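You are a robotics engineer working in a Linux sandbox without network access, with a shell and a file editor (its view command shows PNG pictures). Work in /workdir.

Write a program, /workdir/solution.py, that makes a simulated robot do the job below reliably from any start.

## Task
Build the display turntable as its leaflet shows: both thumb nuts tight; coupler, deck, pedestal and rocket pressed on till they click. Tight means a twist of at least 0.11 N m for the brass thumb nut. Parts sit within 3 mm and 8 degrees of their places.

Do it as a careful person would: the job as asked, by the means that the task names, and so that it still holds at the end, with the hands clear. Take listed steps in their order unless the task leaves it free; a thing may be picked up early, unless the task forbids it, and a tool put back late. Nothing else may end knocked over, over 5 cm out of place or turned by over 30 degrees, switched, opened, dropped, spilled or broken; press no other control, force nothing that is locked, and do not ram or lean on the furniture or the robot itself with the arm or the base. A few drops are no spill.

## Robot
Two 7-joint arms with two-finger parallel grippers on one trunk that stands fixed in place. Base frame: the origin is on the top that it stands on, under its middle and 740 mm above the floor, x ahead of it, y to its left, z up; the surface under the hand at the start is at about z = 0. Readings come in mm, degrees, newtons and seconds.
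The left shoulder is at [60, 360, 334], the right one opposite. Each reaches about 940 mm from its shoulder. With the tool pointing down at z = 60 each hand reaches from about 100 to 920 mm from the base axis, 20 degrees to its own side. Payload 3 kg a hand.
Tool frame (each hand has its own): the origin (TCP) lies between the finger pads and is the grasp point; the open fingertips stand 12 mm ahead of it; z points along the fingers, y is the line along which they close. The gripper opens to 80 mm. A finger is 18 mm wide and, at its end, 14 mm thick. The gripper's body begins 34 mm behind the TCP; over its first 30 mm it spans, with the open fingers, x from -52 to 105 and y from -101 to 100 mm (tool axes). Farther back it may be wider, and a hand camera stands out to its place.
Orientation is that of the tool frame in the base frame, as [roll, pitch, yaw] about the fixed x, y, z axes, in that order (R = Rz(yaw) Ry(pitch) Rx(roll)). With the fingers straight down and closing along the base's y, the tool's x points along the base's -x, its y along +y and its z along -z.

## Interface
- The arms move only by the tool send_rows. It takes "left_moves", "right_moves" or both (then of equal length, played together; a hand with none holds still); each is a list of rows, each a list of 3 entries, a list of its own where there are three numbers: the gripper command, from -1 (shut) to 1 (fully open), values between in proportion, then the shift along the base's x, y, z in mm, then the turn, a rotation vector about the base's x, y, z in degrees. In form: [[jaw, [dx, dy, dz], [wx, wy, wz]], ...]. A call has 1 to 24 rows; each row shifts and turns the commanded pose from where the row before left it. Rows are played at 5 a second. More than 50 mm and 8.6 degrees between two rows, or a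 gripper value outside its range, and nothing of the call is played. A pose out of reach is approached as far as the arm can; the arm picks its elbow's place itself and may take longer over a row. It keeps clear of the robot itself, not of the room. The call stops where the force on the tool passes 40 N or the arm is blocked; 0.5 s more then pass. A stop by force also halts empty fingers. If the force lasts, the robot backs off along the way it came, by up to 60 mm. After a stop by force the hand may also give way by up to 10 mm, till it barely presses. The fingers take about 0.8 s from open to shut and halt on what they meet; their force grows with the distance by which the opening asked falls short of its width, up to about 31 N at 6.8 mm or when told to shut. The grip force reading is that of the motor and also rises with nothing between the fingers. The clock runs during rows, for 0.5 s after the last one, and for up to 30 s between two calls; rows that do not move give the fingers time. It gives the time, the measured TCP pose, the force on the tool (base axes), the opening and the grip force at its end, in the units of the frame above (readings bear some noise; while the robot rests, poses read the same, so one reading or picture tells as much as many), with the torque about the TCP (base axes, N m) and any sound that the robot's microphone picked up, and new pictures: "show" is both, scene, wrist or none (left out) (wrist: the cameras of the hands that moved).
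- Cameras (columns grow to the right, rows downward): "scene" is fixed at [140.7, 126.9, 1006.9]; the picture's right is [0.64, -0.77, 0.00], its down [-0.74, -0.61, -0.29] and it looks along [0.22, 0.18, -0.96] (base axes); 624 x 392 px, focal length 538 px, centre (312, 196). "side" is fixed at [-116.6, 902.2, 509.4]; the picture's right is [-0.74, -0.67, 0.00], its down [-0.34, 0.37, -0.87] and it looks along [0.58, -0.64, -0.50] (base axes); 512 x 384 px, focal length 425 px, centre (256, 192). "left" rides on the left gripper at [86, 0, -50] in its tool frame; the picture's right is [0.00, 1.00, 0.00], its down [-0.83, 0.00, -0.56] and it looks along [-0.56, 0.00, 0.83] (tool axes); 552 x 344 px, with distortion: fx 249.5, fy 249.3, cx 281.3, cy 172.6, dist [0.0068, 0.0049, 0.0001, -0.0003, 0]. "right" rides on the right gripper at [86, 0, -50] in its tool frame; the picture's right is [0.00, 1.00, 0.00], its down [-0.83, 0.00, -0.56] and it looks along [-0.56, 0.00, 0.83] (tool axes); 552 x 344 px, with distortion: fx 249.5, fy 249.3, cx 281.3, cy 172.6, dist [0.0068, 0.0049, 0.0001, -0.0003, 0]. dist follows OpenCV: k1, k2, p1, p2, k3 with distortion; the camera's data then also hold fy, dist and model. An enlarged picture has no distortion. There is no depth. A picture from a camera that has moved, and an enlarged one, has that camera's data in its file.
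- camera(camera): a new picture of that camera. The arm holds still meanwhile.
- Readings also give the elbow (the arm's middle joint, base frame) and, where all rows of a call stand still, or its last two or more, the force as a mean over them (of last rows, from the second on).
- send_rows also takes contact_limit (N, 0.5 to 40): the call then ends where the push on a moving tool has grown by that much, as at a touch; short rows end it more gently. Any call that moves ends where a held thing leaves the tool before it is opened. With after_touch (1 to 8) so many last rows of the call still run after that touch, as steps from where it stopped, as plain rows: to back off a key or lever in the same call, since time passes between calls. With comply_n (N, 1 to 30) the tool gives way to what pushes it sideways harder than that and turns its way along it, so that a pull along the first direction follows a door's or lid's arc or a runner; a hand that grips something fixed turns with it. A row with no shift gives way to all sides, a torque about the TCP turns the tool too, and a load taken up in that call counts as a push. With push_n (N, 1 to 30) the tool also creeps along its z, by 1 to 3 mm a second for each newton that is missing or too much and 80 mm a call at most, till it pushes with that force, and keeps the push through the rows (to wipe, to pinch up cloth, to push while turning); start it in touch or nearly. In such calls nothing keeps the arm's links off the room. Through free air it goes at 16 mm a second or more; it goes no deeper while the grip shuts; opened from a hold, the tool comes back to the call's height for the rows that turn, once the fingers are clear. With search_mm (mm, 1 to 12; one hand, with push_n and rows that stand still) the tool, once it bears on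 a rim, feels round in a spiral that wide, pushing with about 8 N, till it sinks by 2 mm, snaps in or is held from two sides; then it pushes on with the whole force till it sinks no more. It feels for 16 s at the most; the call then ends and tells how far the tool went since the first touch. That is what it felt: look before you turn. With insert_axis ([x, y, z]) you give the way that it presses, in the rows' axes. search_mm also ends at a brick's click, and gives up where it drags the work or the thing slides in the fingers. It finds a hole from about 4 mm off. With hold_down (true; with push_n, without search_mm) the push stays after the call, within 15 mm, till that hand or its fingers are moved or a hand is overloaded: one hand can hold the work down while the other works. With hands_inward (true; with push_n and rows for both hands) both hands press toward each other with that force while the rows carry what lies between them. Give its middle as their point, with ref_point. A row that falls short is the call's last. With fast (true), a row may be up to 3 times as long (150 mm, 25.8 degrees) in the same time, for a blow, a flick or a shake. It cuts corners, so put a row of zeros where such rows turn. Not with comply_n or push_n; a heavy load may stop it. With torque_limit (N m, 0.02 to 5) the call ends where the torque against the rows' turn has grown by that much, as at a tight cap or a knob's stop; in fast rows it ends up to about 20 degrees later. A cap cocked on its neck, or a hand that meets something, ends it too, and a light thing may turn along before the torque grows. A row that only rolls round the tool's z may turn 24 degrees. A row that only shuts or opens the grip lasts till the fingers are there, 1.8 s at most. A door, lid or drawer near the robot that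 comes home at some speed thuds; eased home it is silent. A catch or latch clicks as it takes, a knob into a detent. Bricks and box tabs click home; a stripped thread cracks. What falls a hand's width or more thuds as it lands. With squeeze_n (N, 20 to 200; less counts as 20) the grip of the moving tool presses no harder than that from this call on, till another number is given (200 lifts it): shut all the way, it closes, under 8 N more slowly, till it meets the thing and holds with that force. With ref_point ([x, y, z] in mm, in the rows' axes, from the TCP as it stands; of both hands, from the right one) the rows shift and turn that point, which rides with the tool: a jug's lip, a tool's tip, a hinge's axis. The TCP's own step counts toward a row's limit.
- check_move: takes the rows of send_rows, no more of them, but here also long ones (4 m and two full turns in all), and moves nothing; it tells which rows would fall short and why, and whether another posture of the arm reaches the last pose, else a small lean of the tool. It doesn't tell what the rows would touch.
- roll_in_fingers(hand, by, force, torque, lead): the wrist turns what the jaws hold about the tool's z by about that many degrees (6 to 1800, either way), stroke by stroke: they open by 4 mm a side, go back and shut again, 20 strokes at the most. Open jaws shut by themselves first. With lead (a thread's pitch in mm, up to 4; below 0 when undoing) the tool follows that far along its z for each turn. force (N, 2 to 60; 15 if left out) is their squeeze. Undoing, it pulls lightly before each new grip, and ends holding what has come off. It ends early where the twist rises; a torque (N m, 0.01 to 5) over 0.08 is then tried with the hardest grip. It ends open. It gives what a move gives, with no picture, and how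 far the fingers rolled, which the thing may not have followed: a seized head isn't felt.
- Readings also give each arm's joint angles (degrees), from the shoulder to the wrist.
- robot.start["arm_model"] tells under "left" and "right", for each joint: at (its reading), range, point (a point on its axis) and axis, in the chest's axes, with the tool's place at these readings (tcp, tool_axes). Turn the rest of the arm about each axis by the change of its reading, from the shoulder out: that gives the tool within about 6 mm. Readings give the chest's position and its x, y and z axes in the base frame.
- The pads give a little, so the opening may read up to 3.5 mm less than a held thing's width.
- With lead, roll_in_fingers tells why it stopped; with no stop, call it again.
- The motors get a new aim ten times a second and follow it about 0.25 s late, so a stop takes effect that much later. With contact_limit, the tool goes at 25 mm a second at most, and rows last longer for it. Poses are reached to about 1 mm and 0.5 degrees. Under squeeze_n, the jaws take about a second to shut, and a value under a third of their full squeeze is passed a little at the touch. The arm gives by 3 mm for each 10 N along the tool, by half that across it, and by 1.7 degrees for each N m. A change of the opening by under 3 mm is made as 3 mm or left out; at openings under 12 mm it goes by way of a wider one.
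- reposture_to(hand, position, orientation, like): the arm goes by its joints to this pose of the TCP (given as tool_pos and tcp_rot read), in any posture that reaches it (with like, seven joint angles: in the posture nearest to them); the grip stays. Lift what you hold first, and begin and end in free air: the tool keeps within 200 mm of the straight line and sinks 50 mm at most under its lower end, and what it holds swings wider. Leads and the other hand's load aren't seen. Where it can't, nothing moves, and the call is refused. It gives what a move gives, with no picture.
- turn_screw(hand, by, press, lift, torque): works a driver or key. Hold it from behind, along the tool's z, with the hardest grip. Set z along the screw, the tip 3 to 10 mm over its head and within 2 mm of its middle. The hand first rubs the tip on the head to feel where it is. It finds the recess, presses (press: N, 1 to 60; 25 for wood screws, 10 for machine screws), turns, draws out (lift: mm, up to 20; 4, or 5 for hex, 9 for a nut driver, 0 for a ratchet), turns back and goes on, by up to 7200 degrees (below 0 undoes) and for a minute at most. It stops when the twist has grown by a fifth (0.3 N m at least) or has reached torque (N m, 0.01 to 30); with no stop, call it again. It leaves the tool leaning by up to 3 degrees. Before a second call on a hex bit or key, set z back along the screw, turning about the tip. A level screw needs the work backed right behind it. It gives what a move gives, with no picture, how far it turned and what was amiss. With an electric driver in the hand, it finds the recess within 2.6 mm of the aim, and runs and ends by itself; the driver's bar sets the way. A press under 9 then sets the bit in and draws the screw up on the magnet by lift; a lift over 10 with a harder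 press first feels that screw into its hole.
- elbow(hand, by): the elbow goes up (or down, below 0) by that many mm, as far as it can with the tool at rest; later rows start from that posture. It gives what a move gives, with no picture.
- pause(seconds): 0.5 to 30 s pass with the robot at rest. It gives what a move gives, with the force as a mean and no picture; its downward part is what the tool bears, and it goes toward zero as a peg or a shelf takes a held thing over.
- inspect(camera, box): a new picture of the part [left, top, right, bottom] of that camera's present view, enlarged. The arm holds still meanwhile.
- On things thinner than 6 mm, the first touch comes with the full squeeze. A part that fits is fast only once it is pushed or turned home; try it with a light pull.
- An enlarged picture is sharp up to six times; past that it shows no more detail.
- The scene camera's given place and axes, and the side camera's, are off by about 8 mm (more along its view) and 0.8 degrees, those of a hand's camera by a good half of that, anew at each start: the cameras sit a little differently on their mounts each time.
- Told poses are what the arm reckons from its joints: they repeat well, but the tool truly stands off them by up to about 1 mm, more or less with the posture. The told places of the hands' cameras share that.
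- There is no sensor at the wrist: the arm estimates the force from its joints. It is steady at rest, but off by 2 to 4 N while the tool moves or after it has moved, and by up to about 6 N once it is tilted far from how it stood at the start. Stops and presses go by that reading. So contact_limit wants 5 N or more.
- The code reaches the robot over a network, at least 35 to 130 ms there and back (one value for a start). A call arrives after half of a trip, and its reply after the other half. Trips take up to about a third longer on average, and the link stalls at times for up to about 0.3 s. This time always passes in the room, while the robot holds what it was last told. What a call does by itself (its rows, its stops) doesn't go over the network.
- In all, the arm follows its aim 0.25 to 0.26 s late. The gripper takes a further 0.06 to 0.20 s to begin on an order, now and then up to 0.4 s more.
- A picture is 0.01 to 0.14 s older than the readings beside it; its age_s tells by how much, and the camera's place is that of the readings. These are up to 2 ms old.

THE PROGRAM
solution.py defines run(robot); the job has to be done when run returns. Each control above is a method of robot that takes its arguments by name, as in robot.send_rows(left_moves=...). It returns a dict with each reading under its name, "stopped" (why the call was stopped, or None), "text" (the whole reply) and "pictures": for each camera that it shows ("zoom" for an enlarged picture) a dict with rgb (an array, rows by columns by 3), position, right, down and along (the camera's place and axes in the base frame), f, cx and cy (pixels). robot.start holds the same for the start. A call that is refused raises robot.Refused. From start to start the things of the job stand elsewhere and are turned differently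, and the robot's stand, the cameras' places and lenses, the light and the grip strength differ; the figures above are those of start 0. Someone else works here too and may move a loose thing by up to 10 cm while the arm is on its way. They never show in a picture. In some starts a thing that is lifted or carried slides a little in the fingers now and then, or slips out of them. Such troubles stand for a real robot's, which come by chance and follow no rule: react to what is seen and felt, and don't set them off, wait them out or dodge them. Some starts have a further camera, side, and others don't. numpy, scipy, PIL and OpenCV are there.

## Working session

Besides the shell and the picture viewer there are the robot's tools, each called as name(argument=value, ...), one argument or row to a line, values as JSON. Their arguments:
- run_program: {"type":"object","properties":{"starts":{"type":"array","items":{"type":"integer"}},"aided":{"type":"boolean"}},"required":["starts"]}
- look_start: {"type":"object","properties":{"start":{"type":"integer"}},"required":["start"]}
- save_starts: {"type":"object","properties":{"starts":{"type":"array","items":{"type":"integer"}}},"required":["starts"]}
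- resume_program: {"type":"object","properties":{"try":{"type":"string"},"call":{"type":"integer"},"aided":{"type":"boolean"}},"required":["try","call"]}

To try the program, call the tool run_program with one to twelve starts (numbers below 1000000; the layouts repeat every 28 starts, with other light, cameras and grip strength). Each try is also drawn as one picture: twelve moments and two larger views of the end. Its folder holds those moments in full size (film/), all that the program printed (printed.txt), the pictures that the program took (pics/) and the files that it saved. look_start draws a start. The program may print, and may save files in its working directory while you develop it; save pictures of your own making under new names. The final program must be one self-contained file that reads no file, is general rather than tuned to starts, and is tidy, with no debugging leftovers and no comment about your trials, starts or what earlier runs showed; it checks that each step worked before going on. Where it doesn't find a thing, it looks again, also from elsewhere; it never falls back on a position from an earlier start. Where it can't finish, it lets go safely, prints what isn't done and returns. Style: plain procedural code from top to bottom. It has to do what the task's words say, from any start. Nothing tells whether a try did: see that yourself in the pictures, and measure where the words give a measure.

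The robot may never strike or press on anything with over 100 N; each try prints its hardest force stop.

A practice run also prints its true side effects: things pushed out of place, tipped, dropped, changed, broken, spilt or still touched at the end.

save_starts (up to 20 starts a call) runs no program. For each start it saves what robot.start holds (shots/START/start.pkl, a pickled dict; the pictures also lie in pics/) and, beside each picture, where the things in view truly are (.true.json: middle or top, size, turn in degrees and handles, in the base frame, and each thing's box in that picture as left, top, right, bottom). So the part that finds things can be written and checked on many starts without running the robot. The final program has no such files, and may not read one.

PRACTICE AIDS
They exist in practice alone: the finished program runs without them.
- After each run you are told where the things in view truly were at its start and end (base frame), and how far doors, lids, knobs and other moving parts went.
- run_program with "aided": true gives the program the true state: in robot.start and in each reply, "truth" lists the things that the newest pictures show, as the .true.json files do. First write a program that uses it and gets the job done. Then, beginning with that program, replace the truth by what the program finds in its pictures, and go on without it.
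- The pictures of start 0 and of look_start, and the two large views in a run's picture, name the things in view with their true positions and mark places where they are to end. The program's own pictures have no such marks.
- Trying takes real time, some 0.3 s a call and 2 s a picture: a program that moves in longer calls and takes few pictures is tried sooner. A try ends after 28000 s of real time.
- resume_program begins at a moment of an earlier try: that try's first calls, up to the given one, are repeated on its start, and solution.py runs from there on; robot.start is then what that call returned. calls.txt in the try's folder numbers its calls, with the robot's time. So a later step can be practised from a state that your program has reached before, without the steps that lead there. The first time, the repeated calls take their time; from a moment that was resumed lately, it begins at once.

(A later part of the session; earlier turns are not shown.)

```bash
cd /workdir; wc -l src/*.py; ls runs | tail -5
```

```text
   69 src/a_geometry.py
  126 src/b_shapes.py
   94 src/c_vision.py
   57 src/d_parts.py
  223 src/e_search.py
  196 src/f_arm.py
  189 src/g_planning.py
  127 src/h_motion.py
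  258 src/i_looking.py
  278 src/j_handling.py
   35 src/y_debug.py
 1652 total
040_start119
040_start120
040_start121
040_start122
040_start123
```

```bash
cd /workdir; cat src/a_geometry.py src/b_shapes.py src/c_vision.py
```

```text
"""Build the display turntable: spacers, motor, thumb nuts, roller posts, coupler, deck, pedestal, rocket.

Every part has a small solid model. The hand cameras find the parts by matching these models to the
pictures, and each move is checked against them before it is made. Lengths are in mm and angles in
degrees; a pose is a 4 x 4 matrix in the base frame.
"""
from itertools import product
from types import SimpleNamespace

import cv2
import numpy as np
from numpy.linalg import inv, norm
from scipy.spatial import ConvexHull, cKDTree
from scipy.spatial.transform import Rotation

UP = np.array([0.0, 0.0, 1.0])


def changed(record, **fields):
    return SimpleNamespace(**{**vars(record), **fields})


# ---------------------------------------------------------------- poses

def unit(v):
    return v / np.maximum(norm(v, axis=-1, keepdims=True), 1e-9)


def cross(a, b):
    """As numpy's, but much quicker for small arrays."""
    return a.take((1, 2, 0), -1) * b.take((2, 0, 1), -1) - a.take((2, 0, 1), -1) * b.take((1, 2, 0), -1)


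def frame(at=(0, 0, 0), turn=(0, 0, 0)):
    pose = np.eye(4)
    pose[:3, :3] = cv2.Rodrigues(np.radians(np.array(turn, float)))[0]
    pose[:3, 3] = at
    return pose


def spin(angle):
    return frame(turn=(0, 0, angle))


def raised(pose, height):
    return frame((0, 0, height)) @ pose


def pointing_down(at, yaw, pitch=0):
    """A tool pose. With a pitch above 0 the hand leans away from its camera, which then rides high."""
    return frame(at, (0, 0, yaw)) @ frame(turn=(0, 180 + pitch, 0))


def moved(pose, points):
    return np.asarray(points, float) @ pose[:3, :3].T + pose[:3, 3]


def turn_of(pose):
    return Rotation.from_matrix(pose[:3, :3]).as_rotvec(degrees=True)


def lean_of(pose):
    return np.degrees(np.arccos(np.clip(pose[2, 2], -1, 1)))


def apart(a, b):
    """The distance and the angle between two poses."""
    return norm(a[:3, 3] - b[:3, 3]), norm(turn_of(inv(a) @ b))


# ---------------------------------------------------------------- solid models

def box(xs, ys, zs):
    return np.array([[x, y, z] for x in xs for y in ys for z in zs], float)


def ring(radius, z, at=(0, 0)):
    count = int(np.clip(4 * np.ceil(2.6 * np.sqrt(radius)), 16, 96))
    angle = np.arange(count) * 2 * np.pi / count
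    radius *= 2 / (1 + np.cos(np.pi / count))
    return np.c_[at[0] + radius * np.cos(angle), at[1] + radius * np.sin(angle), np.full(count, float(z))]


def lathe(profile, at=(0, 0)):
    widest = max(radius for radius, _ in profile)
    return np.vstack([(ring(widest, 0) * radius / widest) + [*at, z] for radius, z in profile])


def fourfold(colour, points, first=0):
    return [(colour, moved(spin(first + 90 * k), points)) for k in range(4)]


def inside(planes, points):
    return (points @ planes[:, :3].T + planes[:, 3]).max(1) < 0


def edge_rows(a, b, normal_1, normal_2, step):
    """Points along an edge, each with the edge's way, its two face normals and its share of the length."""
    count = max(1, round(norm(b - a) / step))
    points = a + (np.arange(count)[:, None] + 0.5) / count * (b - a)
    return np.c_[points, np.tile([*unit(b - a), *normal_1, *normal_2, norm(b - a) / count], (count, 1))]


def make_shape(solids, marks=(), step=1.0):
    """A model from convex solids (colour, corners) and flat marks (corners, normal).

    A solid without a colour takes up room and hides things, but is not looked for in a picture.
    """
    hulls = [ConvexHull(points) for _, points in solids]
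    planes = [np.unique(hull.equations.round(5), axis=0) for hull in hulls]
    edges, skin = [np.zeros((0, 13))], []
    for k, ((colour, points), hull) in enumerate(zip(solids, hulls)):
        normals, rows = hull.equations[:, :3], []
        for i, (corners, neighbours) in enumerate(zip(hull.simplices, hull.neighbors)):
            n = int(np.ptp(points[corners], axis=0).max() / (3 * step)) + 1
            skin.append(np.array([(a, b, n - a - b) for a in range(n + 1) for b in range(n + 1 - a)]) @ points[corners] / n)
            rows += [edge_rows(*points[np.delete(corners, c)], normals[i], normals[j], step)
                     for c, j in enumerate(neighbours) if j > i and normals[i] @ normals[j] < 0.99999]
        rows = np.vstack(rows)
        for other in [planes[j] for j in range(len(solids)) if j != k and solids[j][0] == colour]:
            at, a, b = rows[:, :3], 0.3 * rows[:, 6:9], 0.3 * rows[:, 9:12]
            seam = (inside(other, at + a - b) | inside(other, at - a + b)) & ~inside(other, at + a + b)
            rows = rows[~seam]
        if colour:
            edges.append(rows)
    for points, normal in marks:
        edges += [edge_rows(a, b, normal, normal, step) for a, b in zip(points, np.roll(points, -1, 0))]
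    edges, skin = np.vstack(edges), np.vstack(skin)
    bend = (edges[:, 6:9] * edges[:, 9:12]).sum(1)
    corners = np.vstack([points for _, points in solids])
    middle = (corners.min(0) + corners.max(0)) / 2
    return SimpleNamespace(
        solids=solids, marks=list(marks), planes=planes, corners=corners, middle=middle,
        radius=norm(corners - middle, axis=1).max(), at=edges[:, :3], way=edges[:, 3:6], normal_1=edges[:, 6:9],
        normal_2=edges[:, 9:12], length=edges[:, 12], sharp=(bend < 0.8) | (bend > 0.99999),
        skin=skin[np.unique((skin / (2 * step)).round(), axis=0, return_index=True)[1]])


def joined(pieces):
    """One model of several pieces, each given as (shape, pose)."""
    return make_shape([(colour, moved(pose, points)) for shape, pose in pieces for colour, points in shape.solids],
                      [(moved(pose, points), pose[:3, :3] @ normal) for shape, pose in pieces for points, normal in shape.marks], 1.2)


def bore(radius, top):
    return [(ring(radius, top), UP), (ring(radius, 0), -UP)]


TOP = 26.5
STUDS = [(14, 31.5), (14, -31.5)]
STUD_SOLIDS = [("black", lathe([(1.95, TOP), (1.95, 55.7), (1.3, 56.5)], at)) for at in STUDS]
FIN = np.array([[x, y, z] for x, z in ((8, 8.2), (22.1, -0.5), (22.1, 12.2), (11, 30)) for y in (-1, 1)])
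SHAPES = {
    "plinth": make_shape(
        [(None, box((-90, 90), (-90, 90), (0, TOP - 0.5))), ("white", box((-88.8, 88.8), (-88.8, 88.8), (TOP - 0.3, TOP)))]
        + STUD_SOLIDS + fourfold("card", box((65, 71), (-6, 6), (TOP, TOP + 8.8)), 45), step=1.2),
    "spacer": make_shape([("blue", lathe([(6.2, 0), (6.2, 19.5)]))], bore(2.35, 19.5), 0.6),
    "motor": make_shape(
        [("teal", lathe([(24, 0), (24, 19.5)])), ("teal", lathe([(5.1, 19.5), (5.1, 25.5)], (-14, 0))),
         ("teal", lathe([(3.3, 25.5), (3.3, 34.7)], (-14, 0))), ("teal", box((18.5, 29.4), (-13.2, 13.2), (0.6, 18.4))),
         ("teal", box((29.4, 39.3), (-11.5, 11.5), (4, 18.4))), (None, box((39.3, 47), (-8, 8), (10, 12)))]
        + [("teal", np.r_[lathe([(5.9, 18), (5.9, 19.5)], (0, side * 31.2)), box((-9.5, 9.5), (side * 21.3,), (18, 19.5))])
           for side in (1, -1)], [(ring(2.37, 19.5, (0, side * 31.5)), UP) for side in (1, -1)], 0.8),
    "nut": make_shape([("brass", lathe([(9, 3.7), (9, 12.7)])), ("brass", lathe([(6, 0), (6, 3.7)]))], bore(2.35, 12.7), 0.6),
    "post": make_shape(
        [("black", box((-10, 10), (-7, 7), (0, 24))),
         ("white", moved(frame((0, 0, 33), (90, 0, 0)), lathe([(7, -3.25), (8, -2.25), (8, 2.25), (7, 3.25)])))]
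        + [("black", box((-4.8, 4.8), (side * 3.6, side * 6.8), (24, 36.5))) for side in (1, -1)], step=0.8),
    "coupler": make_shape(
        [("black", lathe([(8.4, 0), (8.4, 10.8)])), ("black", lathe([(10.4, 10.8), (10.4, 13.4)])),
         ("black", lathe([(4.9, 13.4), (4.9, 24.3), (3.7, 25.5)]))]
        + fourfold("black", box((9, 38), (-3.7, 3.7), (10.8, 13.4))), step=0.8),
    "deck": make_shape([("card", lathe([(80, 0), (80, 4)])), ("card", lathe([(15, 4), (15, 18.6)]))], step=1.5),
    "pedestal": make_shape(
        [("black", lathe([(21.9, 0), (21.9, 21), (14, 26.5)])), ("black", lathe([(14, 26.5), (14, 30)])),
         ("brass", lathe([(4, 30), (4, 40), (3, 41)]))], [(ring(15.3, 0), -UP)]),
    "rocket": make_shape(
        [("steel", lathe([(9.5, 0), (9.5, 11.6)])), ("white", lathe([(9.5, 11.6), (12.05, 22), (12.55, 40), (12.03, 58)])),
         ("red", lathe([(12.03, 58), (7.86, 74.8), (1.4, 86.6)]))] + fourfold("red", FIN), [(ring(4.33, 0), -UP)]),
    "rack": make_shape([("black", box((-60.5, 60.5), (-13.5, 13.5), (0, 7.8)))]
                       + [(None, lathe([(1.55, 7.8), (1.55, 13.4)], (x, 0))) for x in (-45, -15, 15, 45)], step=1.2),
    "leaflet": make_shape([("white", np.array([[x, y + d, z] for x in (-210, 210) for y, z in ((-96, 0), (90, 265)) for d in (0, 2)]))],
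                          step=4),
}


def finger_boxes(opening):
    """The room that the two fingers take up, as (low corner, high corner) in the tool frame."""
    half = opening / 2
    return np.array([np.sort([(-wide, side * half, back), (wide, side * (half + thick), front)], axis=0) for side in (1, -1)
                     for wide, thick, back, front in ((9.2, 14.5, -9, 11.8), (11, 27, -40, -9))])


def finger_shape(opening):
    return make_shape([(None, box(*corners.T)) for corners in finger_boxes(opening - 0.6)], step=5)

# ---------------------------------------------------------------- matching models to pictures

def project(view, points):
    seen = moved(inv(view.camera), points)
    return seen[..., :2] / np.maximum(seen[..., 2:], 1) * view.f + view.centre


def hidden(shape, points, eye):
    """Which points the shape hides from the eye; all in the shape's frame."""
    rays = eye - points
    points = points + 0.4 * unit(rays)
    covered = np.zeros(len(points), bool)
    for (_, corners), planes in zip(shape.solids, shape.planes):
        middle = corners.mean(0)
        near = np.flatnonzero(norm(cross(middle - points, unit(rays)), axis=1) < norm(corners - middle, axis=1).max())
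        slope = rays[near] @ planes[:, :3].T
        reach = -(points[near] @ planes[:, :3].T + planes[:, 3] + 0.03) / np.where(abs(slope) < 1e-9, 1e-9, slope)
        covered[near] |= np.where(slope < 0, reach, 0).max(1, initial=0) < np.where(slope >= 0, reach, 1).min(1, initial=1)
    return covered


def outline(view, shape, pose, screens=()):
    """The edge points of the shape that the view should show: their indices, pixels, normals and weights."""
    eye = moved(inv(pose), view.camera[:3, 3])
    front_1, front_2 = (((eye - shape.at) * normal).sum(1) > 0 for normal in (shape.normal_1, shape.normal_2))
    index = np.flatnonzero((front_1 != front_2) | (shape.sharp & front_1))
    pixels = project(view, moved(pose, shape.at[index]))
    index = index[((pixels > 4) & (pixels < view.size - 5)).all(1)]
    for screen, place in [(shape, pose), *view.screens, *screens]:
        index = index[~hidden(screen, moved(inv(place) @ pose, shape.at[index]), moved(inv(place), view.camera[:3, 3]))]
    pixels = project(view, moved(pose, shape.at[index]))
    way = unit(project(view, moved(pose, shape.at[index] + 0.1 * shape.way[index])) - pixels)
    return index, pixels, way[:, ::-1] * [-1, 1], shape.length[index] * np.where((front_1 & front_2)[index], 0.4, 1)


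def nearest_edges(view, pixels, normals, reach):
    """How far along its normal each pixel has a clear edge, and how clear that is (0 to 1)."""
    steps = np.arange(-reach - 1.5, reach + 1.6, 0.5)
    lines = pixels[:, None] + steps[None, :, None] * normals[:, None]
    beside = (normals[:, ::-1] * [1, -1])[:, None]
    colour = sum(cv2.remap(view.image, np.float32(lines + k * beside), None, cv2.INTER_LINEAR, borderMode=cv2.BORDER_REPLICATE)
                 for k in (-1.5, 0, 1.5)) / 3
    change, steps = norm(colour[:, 4:] - colour[:, :-4], axis=2), steps[3:-3]
    peak = (change[:, 1:-1] >= change[:, :-2]) & (change[:, 1:-1] > change[:, 2:])
    best = np.argmax(peak * np.sqrt(np.minimum(change[:, 1:-1], 60)) * np.exp(-0.7 * (steps / reach) ** 2), 1)
    each = np.arange(len(pixels))
    before, at, after = (change[each, best + k] for k in range(3))
    fine = 0.25 * np.clip((before - after) / np.minimum(before - 2 * at + after, -1e-6), -1, 1)
    return steps[best] + fine, np.clip((at - 3) / 12, 0, 1) * peak[each, best]


def fit(views, shape, pose, spread, reach, axes=np.eye(3), about=None, screens=()):
    """Move the shape's outline onto the edges in the views; gives its pose and the share of the outline that matches.

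    `spread` tells how far it is likely to be shifted along and turned round `axes`, at the model's point `about`.
    """
    pose, total, prior = pose.copy(), np.zeros(6), 1 / np.maximum(spread, 1e-3) ** 2
    for reach in np.geomspace(reach, 0.3, 6):
        pivot = moved(pose, shape.middle if about is None else about)
        rows, whole = [], 0
        for view in views:
            index, pixels, normals, weight = outline(view, shape, pose, screens)
            if len(index):
                points = moved(pose, shape.at[index])
                seen = moved(inv(view.camera), points)
                pixel_size = seen[:, 2] / view.f
                offset, clear = nearest_edges(view, pixels, normals, max(2, reach / np.median(pixel_size)))
                pull = np.c_[normals, -(normals * seen[:, :2]).sum(1) / seen[:, 2]] @ view.camera[:3, :3].T
                rows.append(np.c_[pull @ axes, np.radians(cross(points - pivot, pull)) @ axes, offset * pixel_size,
                                  clear * weight, pixel_size])
                whole += weight.sum()
        if whole < 10:
            return pose, 0.0
        rows = np.vstack(rows)
        slopes, (offset, weight, pixel_size), step = rows[:, :6], rows[:, 6:].T, np.zeros(6)
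        for share in (0.8, 0.5, 0.3, 0.25):
            scale = np.maximum(0.6 * pixel_size, reach * share)
            trust = 0.3 * weight / scale ** 2 / (1 + ((offset - slopes @ step) / scale) ** 2) ** 2
            step = np.linalg.solve(slopes.T @ (slopes * trust[:, None]) + np.diag(prior), slopes.T @ (trust * offset) - prior * total)
        total += step
        pose = frame(pivot + axes @ step[:3], axes @ step[3:]) @ frame(-pivot) @ pose
    return pose, float(weight[abs(offset - slopes @ step) < np.maximum(1.2 * pixel_size, 0.2)].sum() / whole)


def painted(view, shape, pose, colours, size, corner=(0, 0)):
    """A picture of the shape that holds, at each pixel, 1 + the place of its colour in `colours`."""
    canvas = np.zeros(size[::-1], np.uint8)
    solids = [(colour, moved(pose, points)) for colour, points in shape.solids if colour in colours]
    for colour, points in sorted(solids, key=lambda solid: solid[1][:, 2].mean()):
        hull = cv2.convexHull(np.int32((project(view, points) - corner) * 16))
        cv2.fillConvexPoly(canvas, hull, colours.index(colour) + 1, cv2.LINE_8, 4)
    return canvas
```

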